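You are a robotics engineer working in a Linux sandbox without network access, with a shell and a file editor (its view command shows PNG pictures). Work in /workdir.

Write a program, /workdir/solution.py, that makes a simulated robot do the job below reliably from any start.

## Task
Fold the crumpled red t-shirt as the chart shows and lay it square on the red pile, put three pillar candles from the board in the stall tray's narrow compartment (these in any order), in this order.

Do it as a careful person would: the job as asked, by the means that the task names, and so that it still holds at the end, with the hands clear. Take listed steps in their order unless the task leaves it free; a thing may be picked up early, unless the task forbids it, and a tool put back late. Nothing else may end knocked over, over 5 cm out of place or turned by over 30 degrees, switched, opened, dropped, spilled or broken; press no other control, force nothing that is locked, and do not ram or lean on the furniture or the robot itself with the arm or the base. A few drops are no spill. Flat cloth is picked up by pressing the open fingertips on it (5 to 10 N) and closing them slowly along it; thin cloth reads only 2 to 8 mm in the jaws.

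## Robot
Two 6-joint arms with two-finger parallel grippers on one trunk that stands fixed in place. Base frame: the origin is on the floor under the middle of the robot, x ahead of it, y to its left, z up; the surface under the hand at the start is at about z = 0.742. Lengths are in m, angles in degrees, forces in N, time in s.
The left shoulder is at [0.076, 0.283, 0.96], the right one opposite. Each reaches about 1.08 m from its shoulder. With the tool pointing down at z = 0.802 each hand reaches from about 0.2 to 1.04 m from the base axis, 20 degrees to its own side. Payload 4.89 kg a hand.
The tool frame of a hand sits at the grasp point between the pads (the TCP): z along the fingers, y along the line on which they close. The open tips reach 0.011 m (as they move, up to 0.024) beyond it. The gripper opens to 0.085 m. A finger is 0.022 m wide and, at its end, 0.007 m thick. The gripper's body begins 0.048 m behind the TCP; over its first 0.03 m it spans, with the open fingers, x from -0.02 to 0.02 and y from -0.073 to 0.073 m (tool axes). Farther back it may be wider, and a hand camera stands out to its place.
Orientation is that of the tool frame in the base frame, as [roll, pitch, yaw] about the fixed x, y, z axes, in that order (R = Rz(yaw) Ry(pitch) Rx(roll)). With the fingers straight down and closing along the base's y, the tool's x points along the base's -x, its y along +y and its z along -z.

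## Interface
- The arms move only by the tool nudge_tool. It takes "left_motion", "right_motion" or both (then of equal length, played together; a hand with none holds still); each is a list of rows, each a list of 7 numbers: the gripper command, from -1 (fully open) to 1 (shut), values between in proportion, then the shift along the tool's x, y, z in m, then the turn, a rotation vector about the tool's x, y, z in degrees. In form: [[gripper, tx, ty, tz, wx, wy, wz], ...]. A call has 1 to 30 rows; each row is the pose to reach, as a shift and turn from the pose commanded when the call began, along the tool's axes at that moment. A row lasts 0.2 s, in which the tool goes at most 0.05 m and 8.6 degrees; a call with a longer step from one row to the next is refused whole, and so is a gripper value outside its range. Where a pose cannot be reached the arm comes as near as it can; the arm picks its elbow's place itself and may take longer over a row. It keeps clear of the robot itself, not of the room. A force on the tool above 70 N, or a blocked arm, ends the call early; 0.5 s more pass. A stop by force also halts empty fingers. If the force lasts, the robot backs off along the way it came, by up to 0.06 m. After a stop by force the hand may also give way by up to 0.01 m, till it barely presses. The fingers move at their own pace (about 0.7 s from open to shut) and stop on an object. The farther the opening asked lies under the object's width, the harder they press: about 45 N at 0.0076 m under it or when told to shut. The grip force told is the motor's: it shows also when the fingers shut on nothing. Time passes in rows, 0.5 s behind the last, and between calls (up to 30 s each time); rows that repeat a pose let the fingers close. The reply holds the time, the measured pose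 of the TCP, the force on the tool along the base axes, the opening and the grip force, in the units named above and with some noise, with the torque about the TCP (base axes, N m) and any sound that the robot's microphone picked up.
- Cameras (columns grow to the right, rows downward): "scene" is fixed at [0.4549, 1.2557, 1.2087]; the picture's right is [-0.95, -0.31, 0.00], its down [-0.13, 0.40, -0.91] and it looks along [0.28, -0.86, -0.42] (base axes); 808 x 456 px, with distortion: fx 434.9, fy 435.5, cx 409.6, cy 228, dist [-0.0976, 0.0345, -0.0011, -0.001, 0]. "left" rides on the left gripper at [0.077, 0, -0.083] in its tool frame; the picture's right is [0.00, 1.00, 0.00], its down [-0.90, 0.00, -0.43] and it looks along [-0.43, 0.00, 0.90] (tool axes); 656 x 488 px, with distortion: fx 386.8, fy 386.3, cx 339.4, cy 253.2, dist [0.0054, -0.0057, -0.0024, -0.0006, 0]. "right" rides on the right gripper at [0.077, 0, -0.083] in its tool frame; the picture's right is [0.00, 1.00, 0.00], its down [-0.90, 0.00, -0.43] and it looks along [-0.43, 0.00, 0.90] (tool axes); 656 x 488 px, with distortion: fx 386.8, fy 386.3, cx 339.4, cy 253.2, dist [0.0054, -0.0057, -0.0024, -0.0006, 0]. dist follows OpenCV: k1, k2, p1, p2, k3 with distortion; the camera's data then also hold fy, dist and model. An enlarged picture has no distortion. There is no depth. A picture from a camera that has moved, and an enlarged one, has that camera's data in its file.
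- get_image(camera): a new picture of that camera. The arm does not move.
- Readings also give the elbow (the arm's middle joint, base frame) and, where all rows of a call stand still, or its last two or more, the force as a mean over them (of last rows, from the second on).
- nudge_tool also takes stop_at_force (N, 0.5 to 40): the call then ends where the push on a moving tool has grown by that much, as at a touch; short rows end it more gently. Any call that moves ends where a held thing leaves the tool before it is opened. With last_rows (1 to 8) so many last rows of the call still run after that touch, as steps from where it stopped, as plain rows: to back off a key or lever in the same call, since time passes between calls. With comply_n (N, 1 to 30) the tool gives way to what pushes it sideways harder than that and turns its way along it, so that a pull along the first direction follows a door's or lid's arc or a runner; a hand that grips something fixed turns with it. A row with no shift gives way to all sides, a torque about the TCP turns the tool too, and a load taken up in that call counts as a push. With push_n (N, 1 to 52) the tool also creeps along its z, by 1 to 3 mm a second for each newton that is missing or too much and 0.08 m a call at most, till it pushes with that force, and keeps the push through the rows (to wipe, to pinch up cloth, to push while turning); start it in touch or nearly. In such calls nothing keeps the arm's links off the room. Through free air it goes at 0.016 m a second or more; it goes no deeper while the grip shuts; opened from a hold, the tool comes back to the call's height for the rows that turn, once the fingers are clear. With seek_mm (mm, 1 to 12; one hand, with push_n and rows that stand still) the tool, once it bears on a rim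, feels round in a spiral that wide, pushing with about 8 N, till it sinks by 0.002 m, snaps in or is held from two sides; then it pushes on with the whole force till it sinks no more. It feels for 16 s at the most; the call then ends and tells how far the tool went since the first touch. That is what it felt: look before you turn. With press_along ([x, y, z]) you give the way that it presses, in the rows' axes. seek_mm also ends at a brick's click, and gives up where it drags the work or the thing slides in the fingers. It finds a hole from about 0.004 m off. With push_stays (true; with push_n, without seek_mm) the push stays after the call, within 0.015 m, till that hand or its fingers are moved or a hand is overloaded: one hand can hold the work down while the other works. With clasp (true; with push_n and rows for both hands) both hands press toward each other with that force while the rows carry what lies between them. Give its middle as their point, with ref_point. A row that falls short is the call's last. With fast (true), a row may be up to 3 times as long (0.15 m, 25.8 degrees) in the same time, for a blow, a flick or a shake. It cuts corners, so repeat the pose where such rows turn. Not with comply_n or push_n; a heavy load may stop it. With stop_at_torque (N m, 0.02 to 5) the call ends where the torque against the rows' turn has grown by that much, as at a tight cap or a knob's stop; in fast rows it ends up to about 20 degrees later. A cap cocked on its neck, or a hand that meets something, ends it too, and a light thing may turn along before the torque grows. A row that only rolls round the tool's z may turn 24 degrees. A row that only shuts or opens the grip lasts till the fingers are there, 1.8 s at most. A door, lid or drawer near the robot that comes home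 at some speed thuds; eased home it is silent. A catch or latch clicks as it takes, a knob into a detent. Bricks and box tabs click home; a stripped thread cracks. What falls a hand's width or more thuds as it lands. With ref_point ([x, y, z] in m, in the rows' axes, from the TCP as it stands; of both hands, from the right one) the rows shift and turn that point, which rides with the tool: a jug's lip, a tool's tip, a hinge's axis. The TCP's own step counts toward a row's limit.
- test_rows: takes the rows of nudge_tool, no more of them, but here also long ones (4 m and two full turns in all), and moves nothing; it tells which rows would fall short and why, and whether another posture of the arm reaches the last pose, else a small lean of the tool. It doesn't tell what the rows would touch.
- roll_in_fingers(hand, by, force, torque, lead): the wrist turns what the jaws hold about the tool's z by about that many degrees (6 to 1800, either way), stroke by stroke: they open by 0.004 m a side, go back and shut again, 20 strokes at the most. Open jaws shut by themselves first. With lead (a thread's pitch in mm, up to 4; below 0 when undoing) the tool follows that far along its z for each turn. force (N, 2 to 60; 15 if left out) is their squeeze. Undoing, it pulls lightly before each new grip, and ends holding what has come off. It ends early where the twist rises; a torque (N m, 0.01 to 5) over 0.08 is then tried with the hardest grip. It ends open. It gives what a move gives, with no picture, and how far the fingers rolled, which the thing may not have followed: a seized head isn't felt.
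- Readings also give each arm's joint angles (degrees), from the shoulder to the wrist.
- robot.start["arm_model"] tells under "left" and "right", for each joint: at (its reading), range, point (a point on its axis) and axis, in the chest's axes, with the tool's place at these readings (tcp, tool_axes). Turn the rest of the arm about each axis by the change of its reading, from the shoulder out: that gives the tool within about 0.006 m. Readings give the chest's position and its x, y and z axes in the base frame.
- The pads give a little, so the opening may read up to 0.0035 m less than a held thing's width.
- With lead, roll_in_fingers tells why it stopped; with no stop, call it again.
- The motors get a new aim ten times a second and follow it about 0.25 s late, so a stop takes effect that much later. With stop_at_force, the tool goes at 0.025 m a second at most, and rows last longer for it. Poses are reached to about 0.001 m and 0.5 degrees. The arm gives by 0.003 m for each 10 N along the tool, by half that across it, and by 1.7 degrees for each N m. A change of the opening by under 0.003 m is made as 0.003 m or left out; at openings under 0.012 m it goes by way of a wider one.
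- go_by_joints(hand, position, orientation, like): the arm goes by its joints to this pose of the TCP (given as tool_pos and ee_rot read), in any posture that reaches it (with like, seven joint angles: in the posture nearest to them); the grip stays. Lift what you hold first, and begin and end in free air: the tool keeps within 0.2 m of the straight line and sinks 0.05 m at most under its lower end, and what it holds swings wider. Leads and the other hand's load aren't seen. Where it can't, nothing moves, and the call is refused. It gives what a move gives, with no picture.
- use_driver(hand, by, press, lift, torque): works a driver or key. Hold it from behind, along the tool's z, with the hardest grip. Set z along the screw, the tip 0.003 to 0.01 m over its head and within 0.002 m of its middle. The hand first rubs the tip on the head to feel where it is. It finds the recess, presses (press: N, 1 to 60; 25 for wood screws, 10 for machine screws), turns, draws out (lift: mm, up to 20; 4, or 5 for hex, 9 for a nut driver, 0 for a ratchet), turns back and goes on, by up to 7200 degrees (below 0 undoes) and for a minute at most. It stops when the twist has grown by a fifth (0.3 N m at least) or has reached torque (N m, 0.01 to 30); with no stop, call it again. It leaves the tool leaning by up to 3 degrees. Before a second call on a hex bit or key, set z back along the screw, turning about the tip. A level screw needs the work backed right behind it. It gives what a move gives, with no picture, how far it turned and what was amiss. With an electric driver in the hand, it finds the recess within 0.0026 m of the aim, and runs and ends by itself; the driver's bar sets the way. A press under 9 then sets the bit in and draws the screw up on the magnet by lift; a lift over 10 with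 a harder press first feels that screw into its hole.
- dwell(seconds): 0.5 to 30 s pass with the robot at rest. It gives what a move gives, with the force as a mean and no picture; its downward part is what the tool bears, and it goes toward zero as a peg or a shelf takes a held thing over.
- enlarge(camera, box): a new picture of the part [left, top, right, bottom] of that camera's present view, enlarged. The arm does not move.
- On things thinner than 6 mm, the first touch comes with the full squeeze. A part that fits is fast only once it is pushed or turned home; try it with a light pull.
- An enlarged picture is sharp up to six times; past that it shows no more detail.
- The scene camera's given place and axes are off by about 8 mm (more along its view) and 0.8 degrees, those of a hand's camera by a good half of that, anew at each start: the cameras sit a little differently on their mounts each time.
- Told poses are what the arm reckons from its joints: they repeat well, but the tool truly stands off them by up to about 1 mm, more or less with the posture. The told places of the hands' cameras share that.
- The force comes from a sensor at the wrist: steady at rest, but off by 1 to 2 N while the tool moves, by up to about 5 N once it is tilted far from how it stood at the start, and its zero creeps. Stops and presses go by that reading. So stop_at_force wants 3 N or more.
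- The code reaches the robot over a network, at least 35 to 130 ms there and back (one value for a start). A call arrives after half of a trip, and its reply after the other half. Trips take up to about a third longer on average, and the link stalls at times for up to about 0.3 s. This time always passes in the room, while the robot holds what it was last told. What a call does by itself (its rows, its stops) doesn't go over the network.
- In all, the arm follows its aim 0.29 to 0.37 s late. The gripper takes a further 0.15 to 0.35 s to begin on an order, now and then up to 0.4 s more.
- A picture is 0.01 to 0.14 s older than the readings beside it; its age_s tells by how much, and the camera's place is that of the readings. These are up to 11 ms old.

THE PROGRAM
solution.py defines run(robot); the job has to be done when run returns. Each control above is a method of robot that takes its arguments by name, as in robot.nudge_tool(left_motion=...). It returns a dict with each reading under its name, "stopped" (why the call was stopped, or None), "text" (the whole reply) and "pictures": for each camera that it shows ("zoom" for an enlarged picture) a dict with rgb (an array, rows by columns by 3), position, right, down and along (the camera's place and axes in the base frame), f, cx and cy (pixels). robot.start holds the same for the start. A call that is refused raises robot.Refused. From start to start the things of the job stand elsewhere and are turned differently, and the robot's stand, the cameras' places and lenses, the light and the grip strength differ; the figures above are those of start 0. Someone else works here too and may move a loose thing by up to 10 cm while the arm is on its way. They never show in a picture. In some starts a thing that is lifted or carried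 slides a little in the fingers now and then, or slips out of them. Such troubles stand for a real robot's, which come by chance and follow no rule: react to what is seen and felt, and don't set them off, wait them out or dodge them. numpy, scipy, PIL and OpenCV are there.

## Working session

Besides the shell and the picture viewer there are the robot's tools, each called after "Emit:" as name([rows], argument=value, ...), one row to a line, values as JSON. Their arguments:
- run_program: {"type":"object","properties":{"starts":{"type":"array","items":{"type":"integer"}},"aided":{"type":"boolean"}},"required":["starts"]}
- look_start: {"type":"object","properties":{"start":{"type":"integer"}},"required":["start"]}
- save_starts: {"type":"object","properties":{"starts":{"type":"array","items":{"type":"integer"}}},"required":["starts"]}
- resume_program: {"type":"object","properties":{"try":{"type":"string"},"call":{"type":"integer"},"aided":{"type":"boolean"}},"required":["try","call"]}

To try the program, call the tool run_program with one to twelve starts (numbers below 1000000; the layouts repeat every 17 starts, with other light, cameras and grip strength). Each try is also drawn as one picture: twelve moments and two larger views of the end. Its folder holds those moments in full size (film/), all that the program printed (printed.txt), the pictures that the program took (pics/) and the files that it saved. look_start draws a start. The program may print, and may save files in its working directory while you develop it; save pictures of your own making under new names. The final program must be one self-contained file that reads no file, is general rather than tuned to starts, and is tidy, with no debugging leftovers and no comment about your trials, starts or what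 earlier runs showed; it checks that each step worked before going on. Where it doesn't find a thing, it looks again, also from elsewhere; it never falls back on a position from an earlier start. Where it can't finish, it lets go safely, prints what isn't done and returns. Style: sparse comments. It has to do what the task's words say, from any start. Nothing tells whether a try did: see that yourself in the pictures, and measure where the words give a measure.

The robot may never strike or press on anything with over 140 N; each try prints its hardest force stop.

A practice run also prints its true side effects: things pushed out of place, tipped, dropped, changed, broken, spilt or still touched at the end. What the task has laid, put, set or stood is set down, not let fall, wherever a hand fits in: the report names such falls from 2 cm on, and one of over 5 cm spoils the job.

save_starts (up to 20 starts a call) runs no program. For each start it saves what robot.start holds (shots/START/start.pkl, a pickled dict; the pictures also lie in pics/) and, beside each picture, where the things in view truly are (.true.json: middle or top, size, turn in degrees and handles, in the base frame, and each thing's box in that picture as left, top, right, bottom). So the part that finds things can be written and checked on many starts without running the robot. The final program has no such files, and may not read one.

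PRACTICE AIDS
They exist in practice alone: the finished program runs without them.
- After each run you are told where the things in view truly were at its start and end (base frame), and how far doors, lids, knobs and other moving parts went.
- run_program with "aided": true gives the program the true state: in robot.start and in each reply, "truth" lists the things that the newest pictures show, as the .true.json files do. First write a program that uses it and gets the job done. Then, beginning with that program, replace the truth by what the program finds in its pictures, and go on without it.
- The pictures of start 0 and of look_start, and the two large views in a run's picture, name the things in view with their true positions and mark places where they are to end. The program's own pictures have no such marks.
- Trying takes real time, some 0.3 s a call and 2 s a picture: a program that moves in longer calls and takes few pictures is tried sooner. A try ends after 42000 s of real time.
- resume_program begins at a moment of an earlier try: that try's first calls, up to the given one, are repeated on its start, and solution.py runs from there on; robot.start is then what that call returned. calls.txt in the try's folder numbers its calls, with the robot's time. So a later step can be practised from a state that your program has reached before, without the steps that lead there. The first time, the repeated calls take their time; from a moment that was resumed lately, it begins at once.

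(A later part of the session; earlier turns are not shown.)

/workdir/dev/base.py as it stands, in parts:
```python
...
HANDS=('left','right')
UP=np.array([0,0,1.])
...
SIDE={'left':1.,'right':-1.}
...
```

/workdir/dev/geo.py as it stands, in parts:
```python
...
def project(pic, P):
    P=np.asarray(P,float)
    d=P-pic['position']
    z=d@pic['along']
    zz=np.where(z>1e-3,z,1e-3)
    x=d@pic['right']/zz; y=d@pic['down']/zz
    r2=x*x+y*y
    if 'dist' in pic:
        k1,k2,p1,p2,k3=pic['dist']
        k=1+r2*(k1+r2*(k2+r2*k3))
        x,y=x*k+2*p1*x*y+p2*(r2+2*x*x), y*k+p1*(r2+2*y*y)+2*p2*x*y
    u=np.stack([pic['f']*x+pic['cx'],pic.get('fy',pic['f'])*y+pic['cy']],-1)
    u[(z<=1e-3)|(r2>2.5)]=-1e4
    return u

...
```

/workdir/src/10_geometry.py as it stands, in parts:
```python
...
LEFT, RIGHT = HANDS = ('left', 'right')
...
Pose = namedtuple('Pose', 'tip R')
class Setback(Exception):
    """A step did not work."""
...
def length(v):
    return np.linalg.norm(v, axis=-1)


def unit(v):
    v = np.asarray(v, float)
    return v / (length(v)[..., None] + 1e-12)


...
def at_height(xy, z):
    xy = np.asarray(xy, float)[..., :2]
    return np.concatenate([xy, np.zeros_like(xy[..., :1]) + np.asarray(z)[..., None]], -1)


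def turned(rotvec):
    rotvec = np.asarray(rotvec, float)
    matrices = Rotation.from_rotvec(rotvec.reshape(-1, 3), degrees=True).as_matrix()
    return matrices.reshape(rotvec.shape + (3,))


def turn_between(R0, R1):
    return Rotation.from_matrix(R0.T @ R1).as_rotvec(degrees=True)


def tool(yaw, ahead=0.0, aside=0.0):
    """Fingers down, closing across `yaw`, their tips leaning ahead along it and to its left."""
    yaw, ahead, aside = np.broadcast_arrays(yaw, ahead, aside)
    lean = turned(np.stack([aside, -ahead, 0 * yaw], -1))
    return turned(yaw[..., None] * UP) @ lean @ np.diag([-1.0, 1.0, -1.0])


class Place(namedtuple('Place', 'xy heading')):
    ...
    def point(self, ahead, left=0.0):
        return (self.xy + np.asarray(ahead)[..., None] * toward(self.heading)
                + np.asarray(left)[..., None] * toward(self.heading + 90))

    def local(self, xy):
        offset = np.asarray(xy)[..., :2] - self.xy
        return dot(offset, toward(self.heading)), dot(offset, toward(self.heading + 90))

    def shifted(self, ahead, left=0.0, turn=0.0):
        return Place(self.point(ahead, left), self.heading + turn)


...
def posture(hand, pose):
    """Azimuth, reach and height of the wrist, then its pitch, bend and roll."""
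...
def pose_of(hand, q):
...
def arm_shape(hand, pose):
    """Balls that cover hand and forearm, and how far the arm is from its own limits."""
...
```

```bash
cd /workdir && cat > src/20_views.py <<'E'


# ---------------------------------------------------------------- pictures

class Grid:
    """Square cells about a place; rows run ahead and columns to the left."""

    def __init__(self, place, ahead, left, cell):
        self.place, self.cell = place.shifted(-ahead, -left), cell
        self.shape = round(2 * ahead / cell) + 1, round(2 * left / cell) + 1
        self.xy = self.place.point(*np.indices(self.shape) * cell)

    def index(self, xy):
        return np.stack(self.place.local(xy)) / self.cell

    def sample(self, image, xy):
        index = self.index(xy)
        values = ndimage.map_coordinates(image, index.reshape(2, -1), float, 1, 'nearest')
        return values.reshape(index.shape[1:])

    def depth(self, mask):
        """Distance to the mask's outline, positive inside."""
        inside, outside = (ndimage.distance_transform_edt(m) for m in (mask, ~mask))
        return self.cell * np.where(mask, inside - 0.5, 0.5 - outside)

    def outline(self, mask):
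        contours = cv2.findContours(mask.astype(np.uint8), cv2.RETR_EXTERNAL, cv2.CHAIN_APPROX_NONE)[0]
        columns, rows = max(contours, key=len)[:, 0].T
        return self.xy[rows, columns]


class View:
    """A hand camera's picture; `mount` corrects the camera's place and turn."""

    def __init__(self, picture, mount):
        self.rgb = picture['rgb']
        self.K = np.array([[picture['f'], 0, picture['cx']],
                           [0, picture.get('fy', picture['f']), picture['cy']], [0, 0, 1]])
        self.dist = np.array(picture.get('dist', np.zeros(5)), float)
        axes = np.stack([picture['right'], picture['down'], picture['along']], 1)
        self.eye = picture['position'] + axes @ mount[:3]
        self.axes = axes @ turned(mount[3:])

    def project(self, points):
        x, y, z = np.moveaxis((points - self.eye) @ self.axes, -1, 0)
        x, y = x / np.maximum(z, 1e-3), y / np.maximum(z, 1e-3)
        r2 = x * x + y * y
        k1, k2, p1, p2, k3 = self.dist
        gain = 1 + r2 * (k1 + r2 * (k2 + r2 * k3))
        bent = np.stack([x * gain + 2 * p1 * x * y + p2 * (r2 + 2 * x * x),
                         y * gain + 2 * p2 * x * y + p1 * (r2 + 2 * y * y)], -1)
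        return np.where(r2[..., None] < 2, bent * self.K.diagonal()[:2] + self.K[:2, 2], -1e3)

    def bearings(self, pixels):
        flat = cv2.undistortPoints(np.array(pixels, float).reshape(-1, 1, 2), self.K, self.dist)
        return unit(at_height(flat[:, 0], 1))

    def shows(self, points):
        """Inside the picture and clear of the nearly shut fingers."""
        u, v = np.moveaxis(self.project(points), -1, 0)
        rows, columns = self.rgb.shape[:2]
        fingers = (v > 0.56 * rows) & (abs(u - self.K[0, 2]) < np.maximum(95, 1.9 * (v - 0.67 * rows)))
        return (u > 1) & (u < columns - 2) & (v > 1) & (v < rows - 2) & ~fingers

    def colours(self, points):
        pixels = self.project(points).astype(np.float32)
        return cv2.remap(self.rgb, pixels, None, cv2.INTER_LINEAR).astype(np.float32)
E
cat > src/30_arms.py <<'E'


# ---------------------------------------------------------------- moving

Step = namedtuple('Step', 'path opening speed rows', defaults=((), None, 0.2, 1))


def blend(a, b, share):
    return Pose(a.tip + share * (b.tip - a.tip), a.R @ turned(share * turn_between(a.R, b.R)))


def moved(poses, shift):
    return {hand: Pose(pose.tip + shift, pose.R) for hand, pose in poses.items()}


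class Arms:
    def __init__(self, robot):
        self.robot, self.reading = robot, robot.start
        self.opening = {hand: self.width(hand) for hand in HANDS}

    def pose(self, hand):
        R = Rotation.from_euler('xyz', self.reading[hand + '_ee_rot'], degrees=True).as_matrix()
        return Pose(self.reading[hand + '_tool_pos'] + TIP * R[:, 2], R)

    def poses(self, hands=HANDS):
        return {hand: self.pose(hand) for hand in hands}

    def width(self, hand):
        return self.reading[hand + '_gripper_width']

    def motion(self, rows):
        motion = {}
        for hand, now in self.poses(rows[0][0]).items():
            motion[hand + '_motion'] = [
                [float(np.clip(1 - 2 * opening[hand] / FULL_OPEN, -1, 1))]
                + (now.R.T @ (poses[hand].tip - TIP * poses[hand].R[:, 2] - now.tip) + TIP * UP).tolist()
                + turn_between(now.R, poses[hand].R).tolist() for poses, opening in rows]
        return motion

    def reaches(self, path):
        picks = np.unique(np.linspace(0, len(path) - 1, 30).round().astype(int))
        reply = self.robot.test_rows(**self.motion([(path[i], self.opening) for i in picks]))
        return 'fall short' not in reply['text']

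    def move(self, hands, *steps, **options):
        """Play the steps; tell whether a touch that was asked for ended them."""
        rows, poses, opening = [], self.poses(hands), self.opening
        for step in steps:
            if step.opening is not None:
                opening = {**opening, **dict.fromkeys(hands, step.opening)}
            path = [poses] + [{**poses, **stop} for stop in step.path or [{}]]
            times = np.cumsum([0] + [
                1e-6 + max(max(length(b[h].tip - a[h].tip) / step.speed,
                               length(turn_between(a[h].R, b[h].R)) / (190 * step.speed)) for h in hands)
                for a, b in zip(path, path[1:])])
            count = max(step.rows, int(np.ceil(times[-1] / 0.2)))
            for at in np.interp(np.linspace(0, times[-1], count + 1)[1:], times, range(len(path))):
                i = min(int(at), len(path) - 2)
                rows.append(({h: blend(path[i][h], path[i + 1][h], at - i) for h in hands}, opening))
            poses = path[-1]
        for i in range(0, len(rows), 30):
            self.reading = self.robot.nudge_tool(**self.motion(rows[i:i + 30]), **options)
            self.opening = rows[i:i + 30][-1][1]
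            stopped = self.reading['stopped']
            if stopped and 'stop_at_force' in options:
                return True
            if stopped or 'out of reach' in self.reading['text']:
                raise Setback(stopped or 'a pose was out of reach')
        return False
E
cat > dev/debug.py <<'E'


import sys, os, pickle, time
np.set_printoptions(precision=3, suppress=True, linewidth=200)
class Spy:
    """logs calls and saves pictures"""
    def __init__(s, robot):
        sys.stdout = open('log.txt', 'w', buffering=1)
        s.r, s.Refused, s.start, s.n, s.t0, s.truth = robot, robot.Refused, robot.start, 0, time.time(), {}
        if 'left_tool_pos' not in s.start: s.start = robot.dwell(seconds=.5)
        s.last = s.start
        s.k = int(os.getcwd().split('start')[-1])
        global SPY; SPY = s
    def where(s):
        f = sys._getframe(2); out = []
        while f and f.f_code.co_name != 'run':
            if f.f_code.co_name[0] != '<': out.append(f.f_code.co_name)
            f = f.f_back
        return [o for o in out[::-1] if o not in ('move', 'picture', 'look', 'attempt', 'traced')]
    def save(s, tag, **d):
        s.n += 1; pickle.dump(dict(d, tag=tag), open(f'p{s.n:03d}.pkl', 'wb')); return s.n
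    def __getattr__(s, name):
        def call(**kw):
            r = getattr(s.r, name)(**kw); w = s.where()
            if name in ('get_image', 'enlarge'):
                p = next(iter(r['pictures'].values()))
                n = s.save('/'.join(w[-2:]), **p, truth=r.get('truth'), cam=kw['camera'], reading={k: v for k, v in s.last.items() if k[:4] in ('left', 'righ')})
                t = [t for t in r.get('truth') or [] if t['name'] == 'red t-shirt']
                for x in r.get('truth') or []: s.truth[x['name']] = x
                print('pic', n, kw['camera'], '/'.join(w), t and {k: t[0].get(k) for k in ('own_corners', 'neck', 'top_z')})
            elif name == 'test_rows':
                if 'short' in r['text']: print('TEST', '/'.join(w), r['text'][:400])
            else:
                s.last = r
                print(f"  [{'/'.join(w[-3:])}] t={r['time']} real={time.time()-s.t0:.0f}", *[f"{h[0]}: p={r[h+'_tool_pos']} F={r.get(h+'_mean force', r[h+'_ft_force'])} w={r[h+'_gripper_width']}" for h in HANDS if h + '_motion' in kw],
                      *[l[:150] for l in r['text'].split('\n') if not l.startswith(('time', 'left_', 'right_', 'chest', 'left joints', 'right joints'))])
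            return r
        return call
E
cat > /tmp/exp.py <<'E'
def run(robot):
    robot=Spy(robot); a=Arms(robot)
    s=a.poses()
    def go(G):
        q0={h:posture(h,a.pose(h)) for h in G}; q1={h:posture(h,G[h]) for h in G}
        print({h:arm_shape(h,G[h])[1] for h in G})
        a.move(list(G),Step([{h:pose_of(h,q0[h]+f*(q1[h]-q0[h])) for h in G} for f in np.linspace(0,1,12)[1:]],.015,.22),Step(rows=2))
        for h in G: robot.get_image(camera=h)
    mid=(s[LEFT].tip[1]+s[RIGHT].tip[1])/2
    Y={LEFT:mid+.3,RIGHT:mid-.17}
    go({h:Pose(np.array([.55,Y[h],1.33]),tool(0,50)) for h in HANDS})
    go({h:Pose(np.array([.62,Y[h],1.33]),tool(0,70)) for h in HANDS})
    go({h:Pose(np.array([.66,Y[h]+.0*SIDE[h],1.15]),tool(-70*SIDE[h],40,20*SIDE[h])) for h in HANDS})
    go({h:Pose(np.array([.66,Y[h]+.0*SIDE[h],1.1]),tool(70*SIDE[h],10,-25*SIDE[h])) for h in HANDS})
E
cat src/[123]*.py dev/debug.py /tmp/exp.py > solution.py
```

```text
(no output)
```

Emit:
run_program(starts=[0,1,2,3,4,5,6,7,8], aided=true)

```text
start 0: the program ran to its end; ended at 13 s after 12 calls; force stops 0; side effects: none; picture: runs/035_start0/film.png
truly, at the start (base frame, m): red t-shirt middle [0.846, -0.015, 0.769], its own corners (two of the hem, then the upper outer ends) [[0.81, -0.088, 0.747], [0.754, 0.076, 0.748], [0.88, 0.046, 0.747], [0.856, -0.037, 0.747]], the middle of its top edge [0.882, 0.048, 0.748], 19% lying open; pillar candle middle [0.541, 0.056, 0.789], turned -43.0 degrees; stall tray's narrow compartment top [0.689, 0.737, 0.748], turned -102.0 degrees; pillar candle middle [0.59, 0.109, 0.789], turned -43.0 degrees; pillar candle middle [0.639, 0.161, 0.789], turned -43.0 degrees; board middle [0.583, 0.101, 0.747], turned -43.0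 degrees; plastic tray middle [0.825, -0.025, 0.76], turned -98.0 degrees
truly, at the end (base frame, m): red t-shirt middle [0.846, -0.015, 0.769], its own corners (two of the hem, then the upper outer ends) [[0.81, -0.088, 0.747], [0.754, 0.076, 0.748], [0.88, 0.046, 0.747], [0.856, -0.037, 0.747]], the middle of its top edge [0.882, 0.048, 0.748], 19% lying open; pillar candle middle [0.541, 0.056, 0.789], turned -43.0 degrees; stall tray's narrow compartment top [0.689, 0.737, 0.748], turned -102.0 degrees; pillar candle middle [0.59, 0.109, 0.789], turned -43.0 degrees; pillar candle middle [0.639, 0.161, 0.789], turned -43.0 degrees; board middle [0.583, 0.101, 0.747], turned -43.0 degrees; plastic tray middle [0.825, -0.025, 0.76], turned -98.0 degrees

start 1: the program ran to its end; ended at 13 s after 12 calls; force stops 0; side effects: none; picture: runs/035_start1/film.png
truly, at the start (base frame, m): red t-shirt middle [0.905, -0.288, 0.759], its own corners (two of the hem, then the upper outer ends) [[0.886, -0.367, 0.738], [0.795, -0.22, 0.738], [0.925, -0.222, 0.737], [0.92, -0.308, 0.737]], the middle of its top edge [0.926, -0.219, 0.738], 19% lying open; pillar candle middle [0.529, -0.227, 0.779], turned 27.0 degrees; stall tray's narrow compartment top [0.476, 0.395, 0.738], turned -85.0 degrees; pillar candle middle [0.562, -0.291, 0.779], turned 27.0 degrees; pillar candle middle [0.595, -0.355, 0.779], turned 27.0 degrees; board middle [0.566, -0.3, 0.737], turned 27.0 degrees; folded red t-shirt middle [0.65, 0.409, 0.769], turned -85.0 degrees; folding chart middle [1.059, 0.063, 0.865], turned -105.0 degrees
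truly, at the end (base frame, m): red t-shirt middle [0.905, -0.288, 0.759], its own corners (two of the hem, then the upper outer ends) [[0.886, -0.367, 0.738], [0.795, -0.22, 0.738], [0.925, -0.222, 0.737], [0.92, -0.308, 0.737]], the middle of its top edge [0.926, -0.219, 0.738], 19% lying open; pillar candle middle [0.529, -0.227, 0.779], turned 27.0 degrees; stall tray's narrow compartment top [0.476, 0.395, 0.738], turned -85.0 degrees; pillar candle middle [0.562, -0.291, 0.779], turned 27.0 degrees; pillar candle middle [0.595, -0.355, 0.779], turned 27.0 degrees; board middle [0.566, -0.3, 0.737], turned 27.0 degrees

start 2: the program ran to its end; ended at 13 s after 12 calls; force stops 0; side effects: none; picture: runs/035_start2/film.png
truly, at the start (base frame, m): red t-shirt middle [1.002, -0.556, 0.76], its own corners (two of the hem, then the upper outer ends) [[0.974, -0.632, 0.739], [0.901, -0.475, 0.739], [1.03, -0.492, 0.739], [1.014, -0.577, 0.739]], the middle of its top edge [1.031, -0.49, 0.739], 19% lying open; pillar candle middle [0.642, -0.544, 0.78], turned 157.0 degrees; stall tray's narrow compartment top [0.738, 0.235, 0.74], turned -102.0 degrees; pillar candle middle [0.699, -0.412, 0.78], turned 157.0 degrees; pillar candle middle [0.67, -0.478, 0.78], turned 157.0 degrees; board middle [0.674, -0.469, 0.738], turned 157.0 degrees
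truly, at the end (base frame, m): red t-shirt middle [1.002, -0.556, 0.76], its own corners (two of the hem, then the upper outer ends) [[0.974, -0.632, 0.739], [0.901, -0.475, 0.739], [1.03, -0.492, 0.739], [1.014, -0.577, 0.739]], the middle of its top edge [1.031, -0.49, 0.739], 19% lying open; pillar candle middle [0.642, -0.544, 0.78], turned 157.0 degrees; stall tray's narrow compartment top [0.738, 0.235, 0.74], turned -102.0 degrees; pillar candle middle [0.699, -0.412, 0.78], turned 157.0 degrees; pillar candle middle [0.67, -0.478, 0.78], turned 157.0 degrees; board middle [0.674, -0.469, 0.738], turned 157.0 degrees

start 3: the program ran to its end; ended at 12 s after 12 calls; force stops 0; side effects: none; picture: runs/035_start3/film.png
truly, at the start (base frame, m): red t-shirt middle [0.814, -0.25, 0.769], its own corners (two of the hem, then the upper outer ends) [[0.799, -0.33, 0.747], [0.701, -0.188, 0.747], [0.83, -0.183, 0.747], [0.83, -0.269, 0.747]], the middle of its top edge [0.832, -0.18, 0.748], 19% lying open; pillar candle middle [0.458, -0.192, 0.788], turned 88.0 degrees; stall tray's narrow compartment top [0.419, 0.458, 0.748], turned -89.0 degrees; pillar candle middle [0.53, -0.194, 0.788], turned 88.0 degrees; pillar candle middle [0.386, -0.19, 0.788], turned 88.0 degrees; board middle [0.468, -0.192, 0.746], turned 88.0 degrees; plastic tray middle [0.796, -0.266, 0.76], turned -82.0 degrees; folded red t-shirt middle [0.594, 0.46, 0.779], turned -89.0 degrees
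truly, at the end (base frame, m): red t-shirt middle [0.814, -0.25, 0.769], its own corners (two of the hem, then the upper outer ends) [[0.799, -0.33, 0.747], [0.701, -0.188, 0.747], [0.83, -0.183, 0.747], [0.83, -0.269, 0.747]], the middle of its top edge [0.832, -0.18, 0.748], 19% lying open; pillar candle middle [0.458, -0.192, 0.788], turned 88.0 degrees; stall tray's narrow compartment top [0.419, 0.458, 0.748], turned -89.0 degrees; pillar candle middle [0.53, -0.194, 0.788], turned 88.0 degrees; pillar candle middle [0.386, -0.19, 0.788], turned 88.0 degrees; plastic tray middle [0.796, -0.266, 0.76], turned -82.0 degrees; board middle [0.468, -0.192, 0.746], turned 88.0 degrees; folding chart middle [0.972, 0.158, 0.875], turned -77.0 degrees; folded red t-shirt middle [0.594, 0.46, 0.779], turned -89.0 degrees

start 4: the program ran to its end; ended at 13 s after 12 calls; force stops 0; side effects: none; picture: runs/035_start4/film.png
truly, at the start (base frame, m): red t-shirt middle [0.774, -0.27, 0.772], its own corners (two of the hem, then the upper outer ends) [[0.757, -0.349, 0.751], [0.664, -0.204, 0.751], [0.793, -0.203, 0.751], [0.789, -0.289, 0.751]], the middle of its top edge [0.794, -0.201, 0.751], 19% lying open; pillar candle middle [0.454, -0.189, 0.792], turned 118.0 degrees; stall tray's narrow compartment top [0.548, 0.491, 0.752], turned -109.0 degrees; pillar candle middle [0.518, -0.155, 0.792], turned 118.0 degrees; pillar candle middle [0.391, -0.223, 0.792], turned 118.0 degrees; board middle [0.463, -0.184, 0.75], turned 118.0 degrees; plastic tray middle [0.756, -0.285, 0.764], turned -84.0 degrees
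truly, at the end (base frame, m): red t-shirt middle [0.774, -0.27, 0.772], its own corners (two of the hem, then the upper outer ends) [[0.757, -0.349, 0.751], [0.664, -0.204, 0.751], [0.793, -0.203, 0.751], [0.789, -0.289, 0.751]], the middle of its top edge [0.794, -0.201, 0.751], 19% lying open; pillar candle middle [0.454, -0.189, 0.792], turned 118.0 degrees; stall tray's narrow compartment top [0.548, 0.491, 0.752], turned -109.0 degrees; pillar candle middle [0.518, -0.155, 0.792], turned 118.0 degrees; pillar candle middle [0.391, -0.223, 0.792], turned 118.0 degrees; plastic tray middle [0.756, -0.285, 0.764], turned -84.0 degrees; board middle [0.463, -0.184, 0.75], turned 118.0 degrees; folded red t-shirt middle [0.713, 0.434, 0.783], turned -108.0 degrees

start 5: the program ran to its end; ended at 13 s after 12 calls; force stops 0; side effects: none; picture: runs/035_start5/film.png
truly, at the start (base frame, m): red t-shirt middle [0.721, -0.372, 0.762], its own corners (two of the hem, then the upper outer ends) [[0.654, -0.418, 0.741], [0.685, -0.248, 0.741], [0.78, -0.336, 0.741], [0.719, -0.396, 0.741]], the middle of its top edge [0.783, -0.335, 0.741], 19% lying open; pillar candle middle [0.501, -0.076, 0.782], turned 95.0 degrees; stall tray's narrow compartment top [0.994, 0.524, 0.742], turned -141.0 degrees; pillar candle middle [0.573, -0.07, 0.782], turned 95.0 degrees; pillar candle middle [0.429, -0.083, 0.782], turned 95.0 degrees; plastic tray middle [0.697, -0.371, 0.754], turned -127.0 degrees; board middle [0.511, -0.076, 0.74], turned 95.0 degrees
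truly, at the end (base frame, m): red t-shirt middle [0.721, -0.372, 0.762], its own corners (two of the hem, then the upper outer ends) [[0.654, -0.418, 0.741], [0.685, -0.248, 0.741], [0.78, -0.336, 0.741], [0.719, -0.396, 0.741]], the middle of its top edge [0.783, -0.335, 0.741], 19% lying open; pillar candle middle [0.501, -0.076, 0.782], turned 95.0 degrees; stall tray's narrow compartment top [0.994, 0.524, 0.742], turned -141.0 degrees; pillar candle middle [0.573, -0.07, 0.782], turned 95.0 degrees; pillar candle middle [0.429, -0.083, 0.782], turned 95.0 degrees; plastic tray middle [0.697, -0.371, 0.754], turned -127.0 degrees; board middle [0.511, -0.076, 0.74], turned 95.0 degrees

start 6: the program ran to its end; ended at 13 s after 12 calls; force stops 0; side effects: none; picture: runs/035_start6/film.png
truly, at the start (base frame, m): red t-shirt middle [0.732, -0.354, 0.759], its own corners (two of the hem, then the upper outer ends) [[0.672, -0.409, 0.738], [0.68, -0.236, 0.738], [0.786, -0.31, 0.737], [0.733, -0.379, 0.737]], the middle of its top edge [0.789, -0.309, 0.738], 19% lying open; pillar candle middle [0.448, -0.195, 0.779], turned -116.0 degrees; stall tray's narrow compartment top [0.804, 0.469, 0.738], turned -130.0 degrees; pillar candle middle [0.384, -0.163, 0.779], turned -116.0 degrees; pillar candle middle [0.513, -0.227, 0.779], turned -116.0 degrees; board middle [0.439, -0.19, 0.737], turned -116.0 degrees; plastic tray middle [0.709, -0.356, 0.75], turned -119.0 degrees; folded red t-shirt middle [0.937, 0.355, 0.769], turned -130.0 degrees; stall tray middle [0.914, 0.376, 0.743], turned -130.0 degrees; folded red t-shirt middle [0.939, 0.347, 0.749], turned -131.0 degrees
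truly, at the end (base frame, m): red t-shirt middle [0.732, -0.354, 0.759], its own corners (two of the hem, then the upper outer ends) [[0.672, -0.409, 0.738], [0.68, -0.236, 0.738], [0.786, -0.31, 0.737], [0.733, -0.379, 0.737]], the middle of its top edge [0.789, -0.309, 0.738], 19% lying open; pillar candle middle [0.448, -0.195, 0.779], turned -116.0 degrees; stall tray's narrow compartment top [0.804, 0.469, 0.738], turned -130.0 degrees; pillar candle middle [0.384, -0.163, 0.779], turned -116.0 degrees; pillar candle middle [0.513, -0.227, 0.779], turned -116.0 degrees; plastic tray middle [0.709, -0.356, 0.75], turned -119.0 degrees; board middle [0.439, -0.19, 0.737], turned -116.0 degrees

start 7: the program ran to its end; ended at 13 s after 12 calls; force stops 0; side effects: none; picture: runs/035_start7/film.png
truly, at the start (base frame, m): red t-shirt middle [0.88, -0.308, 0.766], its own corners (two of the hem, then the upper outer ends) [[0.866, -0.387, 0.745], [0.767, -0.246, 0.745], [0.897, -0.24, 0.744], [0.896, -0.326, 0.744]], the middle of its top edge [0.898, -0.238, 0.745], 19% lying open; pillar candle middle [0.56, -0.333, 0.786], turned 42.0 degrees; stall tray's narrow compartment top [0.376, 0.299, 0.745], turned -81.0 degrees; pillar candle middle [0.511, -0.28, 0.786], turned 42.0 degrees; pillar candle middle [0.463, -0.227, 0.786], turned 42.0 degrees; board middle [0.518, -0.288, 0.744], turned 42.0 degrees; folded red t-shirt middle [0.549, 0.326, 0.776], turned -80.0 degrees
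truly, at the end (base frame, m): red t-shirt middle [0.88, -0.308, 0.766], its own corners (two of the hem, then the upper outer ends) [[0.866, -0.387, 0.745], [0.767, -0.246, 0.745], [0.897, -0.24, 0.744], [0.896, -0.326, 0.744]], the middle of its top edge [0.898, -0.238, 0.745], 19% lying open; pillar candle middle [0.56, -0.333, 0.786], turned 42.0 degrees; stall tray's narrow compartment top [0.376, 0.299, 0.745], turned -81.0 degrees; pillar candle middle [0.511, -0.28, 0.786], turned 42.0 degrees; pillar candle middle [0.463, -0.227, 0.786], turned 42.0 degrees; board middle [0.518, -0.288, 0.744], turned 42.0 degrees; folded red t-shirt middle [0.549, 0.326, 0.776], turned -80.0 degrees; plastic tray middle [0.863, -0.323, 0.757], turned -82.0 degrees; folded red t-shirt middle [0.556, 0.33, 0.756], turned -82.0 degrees; folding chart middle [0.992, 0.092, 0.872], turned -81.0 degrees

start 8: the program ran to its end; ended at 12 s after 12 calls; force stops 0; side effects: none; picture: runs/035_start8/film.png
truly, at the start (base frame, m): red t-shirt middle [0.823, 0.08, 0.76], its own corners (two of the hem, then the upper outer ends) [[0.794, 0.004, 0.739], [0.724, 0.162, 0.739], [0.852, 0.143, 0.738], [0.835, 0.058, 0.738]], the middle of its top edge [0.854, 0.145, 0.739], 19% lying open; pillar candle middle [0.576, 0.126, 0.78], turned -56.0 degrees; stall tray's narrow compartment top [0.473, 0.814, 0.739], turned -98.0 degrees; pillar candle middle [0.456, 0.046, 0.78], turned -56.0 degrees; pillar candle middle [0.516, 0.086, 0.78], turned -56.0 degrees; board middle [0.508, 0.08, 0.738], turned -56.0 degrees; plastic tray middle [0.803, 0.068, 0.751], turned -93.0 degrees; folded red t-shirt middle [0.647, 0.79, 0.77], turned -97.0 degrees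; stall tray middle [0.616, 0.795, 0.744], turned -98.0 degrees; folded red t-shirt middle [0.653, 0.787, 0.75], turned -98.0 degrees
truly, at the end (base frame, m): red t-shirt middle [0.823, 0.08, 0.76], its own corners (two of the hem, then the upper outer ends) [[0.794, 0.004, 0.739], [0.724, 0.162, 0.739], [0.852, 0.143, 0.738], [0.835, 0.058, 0.738]], the middle of its top edge [0.854, 0.145, 0.739], 19% lying open; pillar candle middle [0.576, 0.126, 0.78], turned -56.0 degrees; stall tray's narrow compartment top [0.473, 0.814, 0.739], turned -98.0 degrees; pillar candle middle [0.456, 0.046, 0.78], turned -56.0 degrees; pillar candle middle [0.516, 0.086, 0.78], turned -56.0 degrees; board middle [0.508, 0.08, 0.738], turned -56.0 degrees; plastic tray middle [0.803, 0.068, 0.751], turned -93.0 degrees; folded red t-shirt middle [0.647, 0.79, 0.77], turned -97.0 degrees; folded red t-shirt middle [0.653, 0.787, 0.75], turned -98.0 degrees
```

```bash
cd /workdir; ASP=.75 python3 dev/sheet.py '035_start[0258]' 8 250
```

```text
(no output)
```

View /tmp/a.png

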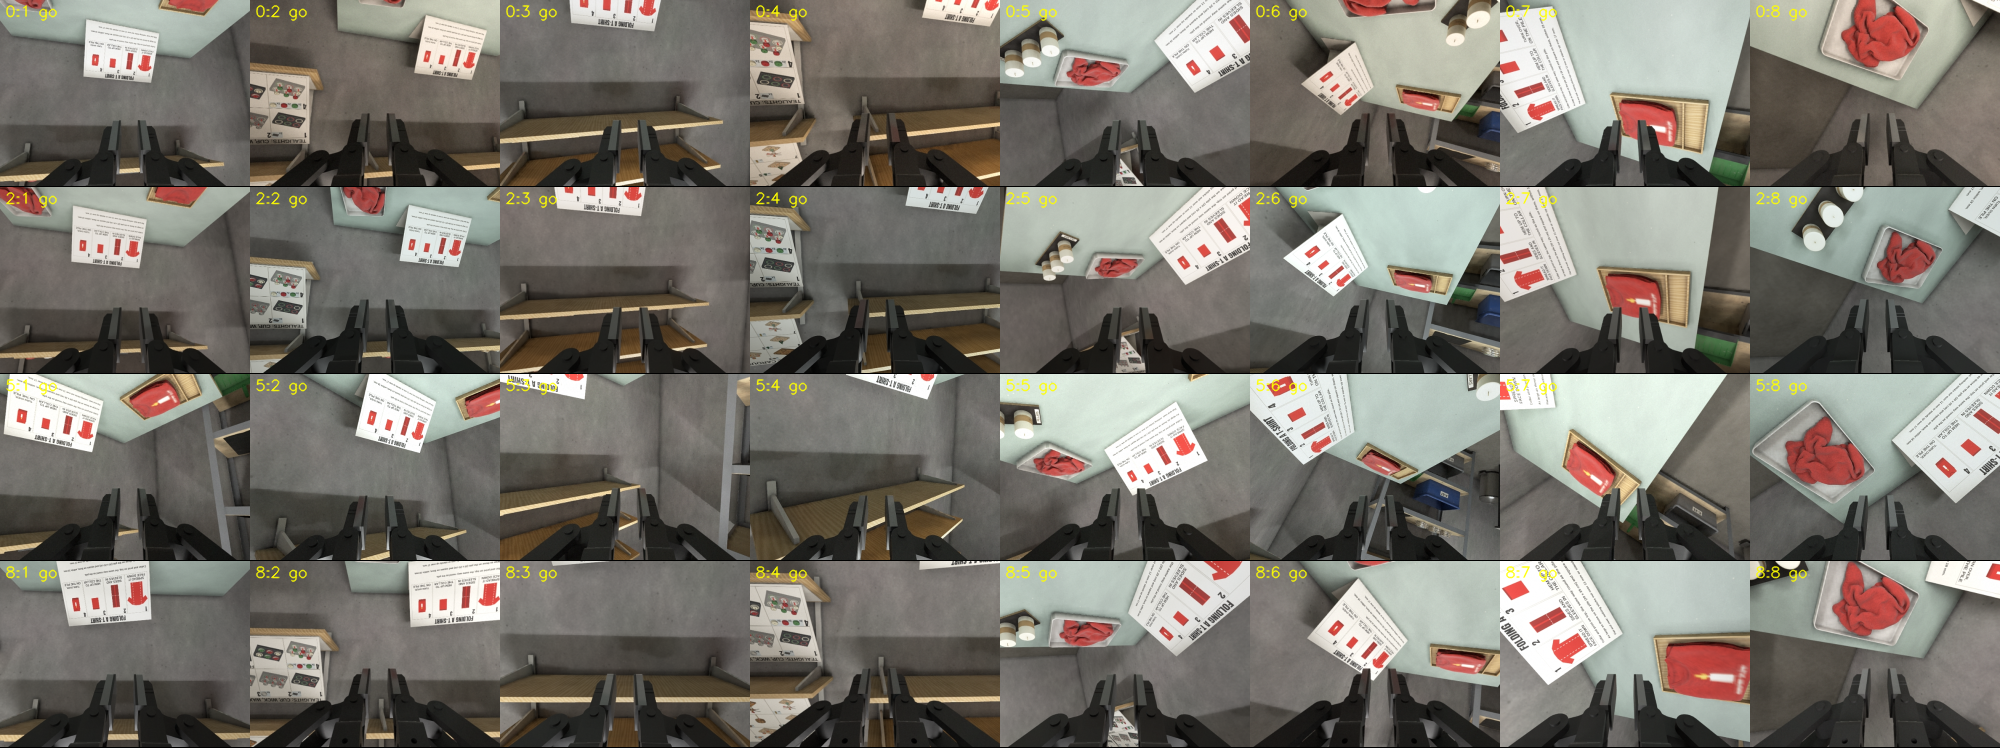

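```bash
cd /workdir && cat > /tmp/exp.py <<'E'
def run(robot):
    robot=Spy(robot); a=Arms(robot)
    s=a.poses()
    def go(G):
        q0={h:posture(h,a.pose(h)) for h in G}; q1={h:posture(h,G[h]) for h in G}
        print({h:arm_shape(h,G[h])[1] for h in G})
        a.move(list(G),Step([{h:pose_of(h,q0[h]+f*(q1[h]-q0[h])) for h in G} for f in np.linspace(0,1,12)[1:]],.015,.22),Step(rows=2))
        for h in G: robot.get_image(camera=h)
    mid=(s[LEFT].tip[1]+s[RIGHT].tip[1])/2
    Y={LEFT:mid+.34,RIGHT:mid-.1}
    go({h:Pose(np.array([.52,Y[h],1.25]),tool(0,-8)) for h in HANDS})
    go({h:Pose(np.array([.6,Y[h],1.25]),tool(0,20)) for h in HANDS})
    go({h:Pose(np.array([.66,Y[h],1.18]),tool(-75*SIDE[h],5,15*SIDE[h])) for h in HANDS})
    go({h:Pose(np.array([.66,Y[h],1.18]),tool(75*SIDE[h],-5,-15*SIDE[h])) for h in HANDS})
E
cat src/[123]*.py dev/debug.py /tmp/exp.py > solution.py; python3 - <<'E'
exec(open('/workdir/src/10_geometry.py').read())
for mid in(-.33,0,.24):
  Y={LEFT:mid+.34,RIGHT:mid-.1}
  print([[arm_shape(h,p)[1].round(3) for p in(Pose(np.array([.52,Y[h],1.25]),tool(0,-8)),Pose(np.array([.6,Y[h],1.25]),tool(0,20)),Pose(np.array([.66,Y[h],1.18]),tool(-75*SIDE[h],5,15*SIDE[h])),Pose(np.array([.66,Y[h],1.18]),tool(75*SIDE[h],-5,-15*SIDE[h])))] for h in HANDS])
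E
sed -i 's/Y={LEFT:mid+.34,RIGHT:mid-.1}/Y={LEFT:.24+.7*(mid+.1),RIGHT:-.22+.5*(mid+.1)}/' /tmp/exp.py;cat src/[123]*.py dev/debug.py /tmp/exp.py > solution.py
```

```text
[[np.float64(0.033), np.float64(0.096), np.float64(0.094), np.float64(0.104)], [np.float64(0.075), np.float64(0.117), np.float64(0.119), np.float64(0.105)]]
[[np.float64(0.074), np.float64(0.125), np.float64(0.121), np.float64(0.108)], [np.float64(0.069), np.float64(0.116), np.float64(0.121), np.float64(0.12)]]
[[np.float64(0.077), np.float64(0.107), np.float64(0.112), np.float64(0.101)], [np.float64(-0.042), np.float64(0.013), np.float64(0.011), np.float64(0.027)]]
```

Emit:
run_program(starts=[0,1,2,3,4,5,6,7,8], aided=true)

```text
start 0: the program ran to its end; ended at 13 s after 12 calls; force stops 0; side effects: none; picture: runs/036_start0/film.png
truly, at the start (base frame, m): red t-shirt middle [0.846, -0.015, 0.769], its own corners (two of the hem, then the upper outer ends) [[0.81, -0.088, 0.747], [0.754, 0.076, 0.748], [0.88, 0.046, 0.747], [0.856, -0.037, 0.747]], the middle of its top edge [0.882, 0.048, 0.748], 19% lying open; pillar candle middle [0.541, 0.056, 0.789], turned -43.0 degrees; stall tray's narrow compartment top [0.689, 0.737, 0.748], turned -102.0 degrees; pillar candle middle [0.59, 0.109, 0.789], turned -43.0 degrees; pillar candle middle [0.639, 0.161, 0.789], turned -43.0 degrees; board middle [0.583, 0.101, 0.747], turned -43.0 degrees; plastic tray middle [0.825, -0.025, 0.76], turned -98.0 degrees
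truly, at the end (base frame, m): red t-shirt middle [0.846, -0.015, 0.769], its own corners (two of the hem, then the upper outer ends) [[0.81, -0.088, 0.747], [0.754, 0.076, 0.748], [0.88, 0.046, 0.747], [0.856, -0.037, 0.747]], the middle of its top edge [0.882, 0.048, 0.748], 19% lying open; pillar candle middle [0.541, 0.056, 0.789], turned -43.0 degrees; stall tray's narrow compartment top [0.689, 0.737, 0.748], turned -102.0 degrees; pillar candle middle [0.59, 0.109, 0.789], turned -43.0 degrees; pillar candle middle [0.639, 0.161, 0.789], turned -43.0 degrees

start 1: the program ran to its end; ended at 14 s after 12 calls; force stops 0; side effects: none; picture: runs/036_start1/film.png
truly, at the start (base frame, m): red t-shirt middle [0.905, -0.288, 0.759], its own corners (two of the hem, then the upper outer ends) [[0.886, -0.367, 0.738], [0.795, -0.22, 0.738], [0.925, -0.222, 0.737], [0.92, -0.308, 0.737]], the middle of its top edge [0.926, -0.219, 0.738], 19% lying open; pillar candle middle [0.529, -0.227, 0.779], turned 27.0 degrees; stall tray's narrow compartment top [0.476, 0.395, 0.738], turned -85.0 degrees; pillar candle middle [0.562, -0.291, 0.779], turned 27.0 degrees; pillar candle middle [0.595, -0.355, 0.779], turned 27.0 degrees; board middle [0.566, -0.3, 0.737], turned 27.0 degrees; folded red t-shirt middle [0.65, 0.409, 0.769], turned -85.0 degrees; folding chart middle [1.059, 0.063, 0.865], turned -105.0 degrees
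truly, at the end (base frame, m): red t-shirt middle [0.905, -0.288, 0.759], its own corners (two of the hem, then the upper outer ends) [[0.886, -0.367, 0.738], [0.795, -0.22, 0.738], [0.925, -0.222, 0.737], [0.92, -0.308, 0.737]], the middle of its top edge [0.926, -0.219, 0.738], 19% lying open; pillar candle middle [0.529, -0.227, 0.779], turned 27.0 degrees; stall tray's narrow compartment top [0.476, 0.395, 0.738], turned -85.0 degrees; pillar candle middle [0.562, -0.291, 0.779], turned 27.0 degrees; pillar candle middle [0.595, -0.355, 0.779], turned 27.0 degrees

start 2: the program ran to its end; ended at 14 s after 12 calls; force stops 0; side effects: none; picture: runs/036_start2/film.png
truly, at the start (base frame, m): red t-shirt middle [1.002, -0.556, 0.76], its own corners (two of the hem, then the upper outer ends) [[0.974, -0.632, 0.739], [0.901, -0.475, 0.739], [1.03, -0.492, 0.739], [1.014, -0.577, 0.739]], the middle of its top edge [1.031, -0.49, 0.739], 19% lying open; pillar candle middle [0.642, -0.544, 0.78], turned 157.0 degrees; stall tray's narrow compartment top [0.738, 0.235, 0.74], turned -102.0 degrees; pillar candle middle [0.699, -0.412, 0.78], turned 157.0 degrees; pillar candle middle [0.67, -0.478, 0.78], turned 157.0 degrees; board middle [0.674, -0.469, 0.738], turned 157.0 degrees
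truly, at the end (base frame, m): red t-shirt middle [1.002, -0.556, 0.76], its own corners (two of the hem, then the upper outer ends) [[0.974, -0.632, 0.739], [0.901, -0.475, 0.739], [1.03, -0.492, 0.739], [1.014, -0.577, 0.739]], the middle of its top edge [1.031, -0.49, 0.739], 19% lying open; pillar candle middle [0.642, -0.544, 0.78], turned 157.0 degrees; stall tray's narrow compartment top [0.738, 0.235, 0.74], turned -102.0 degrees; pillar candle middle [0.699, -0.412, 0.78], turned 157.0 degrees; pillar candle middle [0.67, -0.478, 0.78], turned 157.0 degrees

start 3: the program ran to its end; ended at 13 s after 12 calls; force stops 0; side effects: none; picture: runs/036_start3/film.png
truly, at the start (base frame, m): red t-shirt middle [0.814, -0.25, 0.769], its own corners (two of the hem, then the upper outer ends) [[0.799, -0.33, 0.747], [0.701, -0.188, 0.747], [0.83, -0.183, 0.747], [0.83, -0.269, 0.747]], the middle of its top edge [0.832, -0.18, 0.748], 19% lying open; pillar candle middle [0.458, -0.192, 0.788], turned 88.0 degrees; stall tray's narrow compartment top [0.419, 0.458, 0.748], turned -89.0 degrees; pillar candle middle [0.53, -0.194, 0.788], turned 88.0 degrees; pillar candle middle [0.386, -0.19, 0.788], turned 88.0 degrees; board middle [0.468, -0.192, 0.746], turned 88.0 degrees; plastic tray middle [0.796, -0.266, 0.76], turned -82.0 degrees; folded red t-shirt middle [0.594, 0.46, 0.779], turned -89.0 degrees
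truly, at the end (base frame, m): red t-shirt middle [0.814, -0.25, 0.769], its own corners (two of the hem, then the upper outer ends) [[0.799, -0.33, 0.747], [0.701, -0.188, 0.747], [0.83, -0.183, 0.747], [0.83, -0.269, 0.747]], the middle of its top edge [0.832, -0.18, 0.748], 19% lying open; pillar candle middle [0.458, -0.192, 0.788], turned 88.0 degrees; stall tray's narrow compartment top [0.419, 0.458, 0.748], turned -89.0 degrees; pillar candle middle [0.53, -0.194, 0.788], turned 88.0 degrees; pillar candle middle [0.386, -0.19, 0.788], turned 88.0 degrees

start 4: the program ran to its end; ended at 13 s after 12 calls; force stops 0; side effects: none; picture: runs/036_start4/film.png
truly, at the start (base frame, m): red t-shirt middle [0.774, -0.27, 0.772], its own corners (two of the hem, then the upper outer ends) [[0.757, -0.349, 0.751], [0.664, -0.204, 0.751], [0.793, -0.203, 0.751], [0.789, -0.289, 0.751]], the middle of its top edge [0.794, -0.201, 0.751], 19% lying open; pillar candle middle [0.454, -0.189, 0.792], turned 118.0 degrees; stall tray's narrow compartment top [0.548, 0.491, 0.752], turned -109.0 degrees; pillar candle middle [0.518, -0.155, 0.792], turned 118.0 degrees; pillar candle middle [0.391, -0.223, 0.792], turned 118.0 degrees; board middle [0.463, -0.184, 0.75], turned 118.0 degrees; plastic tray middle [0.756, -0.285, 0.764], turned -84.0 degrees
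truly, at the end (base frame, m): red t-shirt middle [0.774, -0.27, 0.772], its own corners (two of the hem, then the upper outer ends) [[0.757, -0.349, 0.751], [0.664, -0.204, 0.751], [0.793, -0.203, 0.751], [0.789, -0.289, 0.751]], the middle of its top edge [0.794, -0.201, 0.751], 19% lying open; pillar candle middle [0.454, -0.189, 0.792], turned 118.0 degrees; stall tray's narrow compartment top [0.548, 0.491, 0.752], turned -109.0 degrees; pillar candle middle [0.518, -0.155, 0.792], turned 118.0 degrees; pillar candle middle [0.391, -0.223, 0.792], turned 118.0 degrees

start 5: the program ran to its end; ended at 13 s after 12 calls; force stops 0; side effects: none; picture: runs/036_start5/film.png
truly, at the start (base frame, m): red t-shirt middle [0.721, -0.372, 0.762], its own corners (two of the hem, then the upper outer ends) [[0.654, -0.418, 0.741], [0.685, -0.248, 0.741], [0.78, -0.336, 0.741], [0.719, -0.396, 0.741]], the middle of its top edge [0.783, -0.335, 0.741], 19% lying open; pillar candle middle [0.501, -0.076, 0.782], turned 95.0 degrees; stall tray's narrow compartment top [0.994, 0.524, 0.742], turned -141.0 degrees; pillar candle middle [0.573, -0.07, 0.782], turned 95.0 degrees; pillar candle middle [0.429, -0.083, 0.782], turned 95.0 degrees; plastic tray middle [0.697, -0.371, 0.754], turned -127.0 degrees; board middle [0.511, -0.076, 0.74], turned 95.0 degrees
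truly, at the end (base frame, m): red t-shirt middle [0.721, -0.372, 0.762], its own corners (two of the hem, then the upper outer ends) [[0.654, -0.418, 0.741], [0.685, -0.248, 0.741], [0.78, -0.336, 0.741], [0.719, -0.396, 0.741]], the middle of its top edge [0.783, -0.335, 0.741], 19% lying open; pillar candle middle [0.501, -0.076, 0.782], turned 95.0 degrees; stall tray's narrow compartment top [0.994, 0.524, 0.742], turned -141.0 degrees; pillar candle middle [0.573, -0.07, 0.782], turned 95.0 degrees; pillar candle middle [0.429, -0.083, 0.782], turned 95.0 degrees

start 6: the program ran to its end; ended at 14 s after 12 calls; force stops 0; side effects: none; picture: runs/036_start6/film.png
truly, at the start (base frame, m): red t-shirt middle [0.732, -0.354, 0.759], its own corners (two of the hem, then the upper outer ends) [[0.672, -0.409, 0.738], [0.68, -0.236, 0.738], [0.786, -0.31, 0.737], [0.733, -0.379, 0.737]], the middle of its top edge [0.789, -0.309, 0.738], 19% lying open; pillar candle middle [0.448, -0.195, 0.779], turned -116.0 degrees; stall tray's narrow compartment top [0.804, 0.469, 0.738], turned -130.0 degrees; pillar candle middle [0.384, -0.163, 0.779], turned -116.0 degrees; pillar candle middle [0.513, -0.227, 0.779], turned -116.0 degrees; board middle [0.439, -0.19, 0.737], turned -116.0 degrees; plastic tray middle [0.709, -0.356, 0.75], turned -119.0 degrees; folded red t-shirt middle [0.937, 0.355, 0.769], turned -130.0 degrees; stall tray middle [0.914, 0.376, 0.743], turned -130.0 degrees; folded red t-shirt middle [0.939, 0.347, 0.749], turned -131.0 degrees
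truly, at the end (base frame, m): red t-shirt middle [0.732, -0.354, 0.759], its own corners (two of the hem, then the upper outer ends) [[0.672, -0.409, 0.738], [0.68, -0.236, 0.738], [0.786, -0.31, 0.737], [0.733, -0.379, 0.737]], the middle of its top edge [0.789, -0.309, 0.738], 19% lying open; pillar candle middle [0.448, -0.195, 0.779], turned -116.0 degrees; stall tray's narrow compartment top [0.804, 0.469, 0.738], turned -130.0 degrees; pillar candle middle [0.384, -0.163, 0.779], turned -116.0 degrees; pillar candle middle [0.513, -0.227, 0.779], turned -116.0 degrees

start 7: the program ran to its end; ended at 14 s after 12 calls; force stops 0; side effects: none; picture: runs/036_start7/film.png
truly, at the start (base frame, m): red t-shirt middle [0.88, -0.308, 0.766], its own corners (two of the hem, then the upper outer ends) [[0.866, -0.387, 0.745], [0.767, -0.246, 0.745], [0.897, -0.24, 0.744], [0.896, -0.326, 0.744]], the middle of its top edge [0.898, -0.238, 0.745], 19% lying open; pillar candle middle [0.56, -0.333, 0.786], turned 42.0 degrees; stall tray's narrow compartment top [0.376, 0.299, 0.745], turned -81.0 degrees; pillar candle middle [0.511, -0.28, 0.786], turned 42.0 degrees; pillar candle middle [0.463, -0.227, 0.786], turned 42.0 degrees; board middle [0.518, -0.288, 0.744], turned 42.0 degrees; folded red t-shirt middle [0.549, 0.326, 0.776], turned -80.0 degrees
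truly, at the end (base frame, m): red t-shirt middle [0.88, -0.308, 0.766], its own corners (two of the hem, then the upper outer ends) [[0.866, -0.387, 0.745], [0.767, -0.246, 0.745], [0.897, -0.24, 0.744], [0.896, -0.326, 0.744]], the middle of its top edge [0.898, -0.238, 0.745], 19% lying open; pillar candle middle [0.56, -0.333, 0.786], turned 42.0 degrees; stall tray's narrow compartment top [0.376, 0.299, 0.745], turned -81.0 degrees; pillar candle middle [0.511, -0.28, 0.786], turned 42.0 degrees; pillar candle middle [0.463, -0.227, 0.786], turned 42.0 degrees

start 8: the program ran to its end; ended at 13 s after 12 calls; force stops 0; side effects: none; picture: runs/036_start8/film.png
truly, at the start (base frame, m): red t-shirt middle [0.823, 0.08, 0.76], its own corners (two of the hem, then the upper outer ends) [[0.794, 0.004, 0.739], [0.724, 0.162, 0.739], [0.852, 0.143, 0.738], [0.835, 0.058, 0.738]], the middle of its top edge [0.854, 0.145, 0.739], 19% lying open; pillar candle middle [0.576, 0.126, 0.78], turned -56.0 degrees; stall tray's narrow compartment top [0.473, 0.814, 0.739], turned -98.0 degrees; pillar candle middle [0.456, 0.046, 0.78], turned -56.0 degrees; pillar candle middle [0.516, 0.086, 0.78], turned -56.0 degrees; board middle [0.508, 0.08, 0.738], turned -56.0 degrees; plastic tray middle [0.803, 0.068, 0.751], turned -93.0 degrees; folded red t-shirt middle [0.647, 0.79, 0.77], turned -97.0 degrees; stall tray middle [0.616, 0.795, 0.744], turned -98.0 degrees; folded red t-shirt middle [0.653, 0.787, 0.75], turned -98.0 degrees
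truly, at the end (base frame, m): red t-shirt middle [0.823, 0.08, 0.76], its own corners (two of the hem, then the upper outer ends) [[0.794, 0.004, 0.739], [0.724, 0.162, 0.739], [0.852, 0.143, 0.738], [0.835, 0.058, 0.738]], the middle of its top edge [0.854, 0.145, 0.739], 19% lying open; pillar candle middle [0.576, 0.126, 0.78], turned -56.0 degrees; stall tray's narrow compartment top [0.473, 0.814, 0.739], turned -98.0 degrees; pillar candle middle [0.456, 0.046, 0.78], turned -56.0 degrees; pillar candle middle [0.516, 0.086, 0.78], turned -56.0 degrees
```

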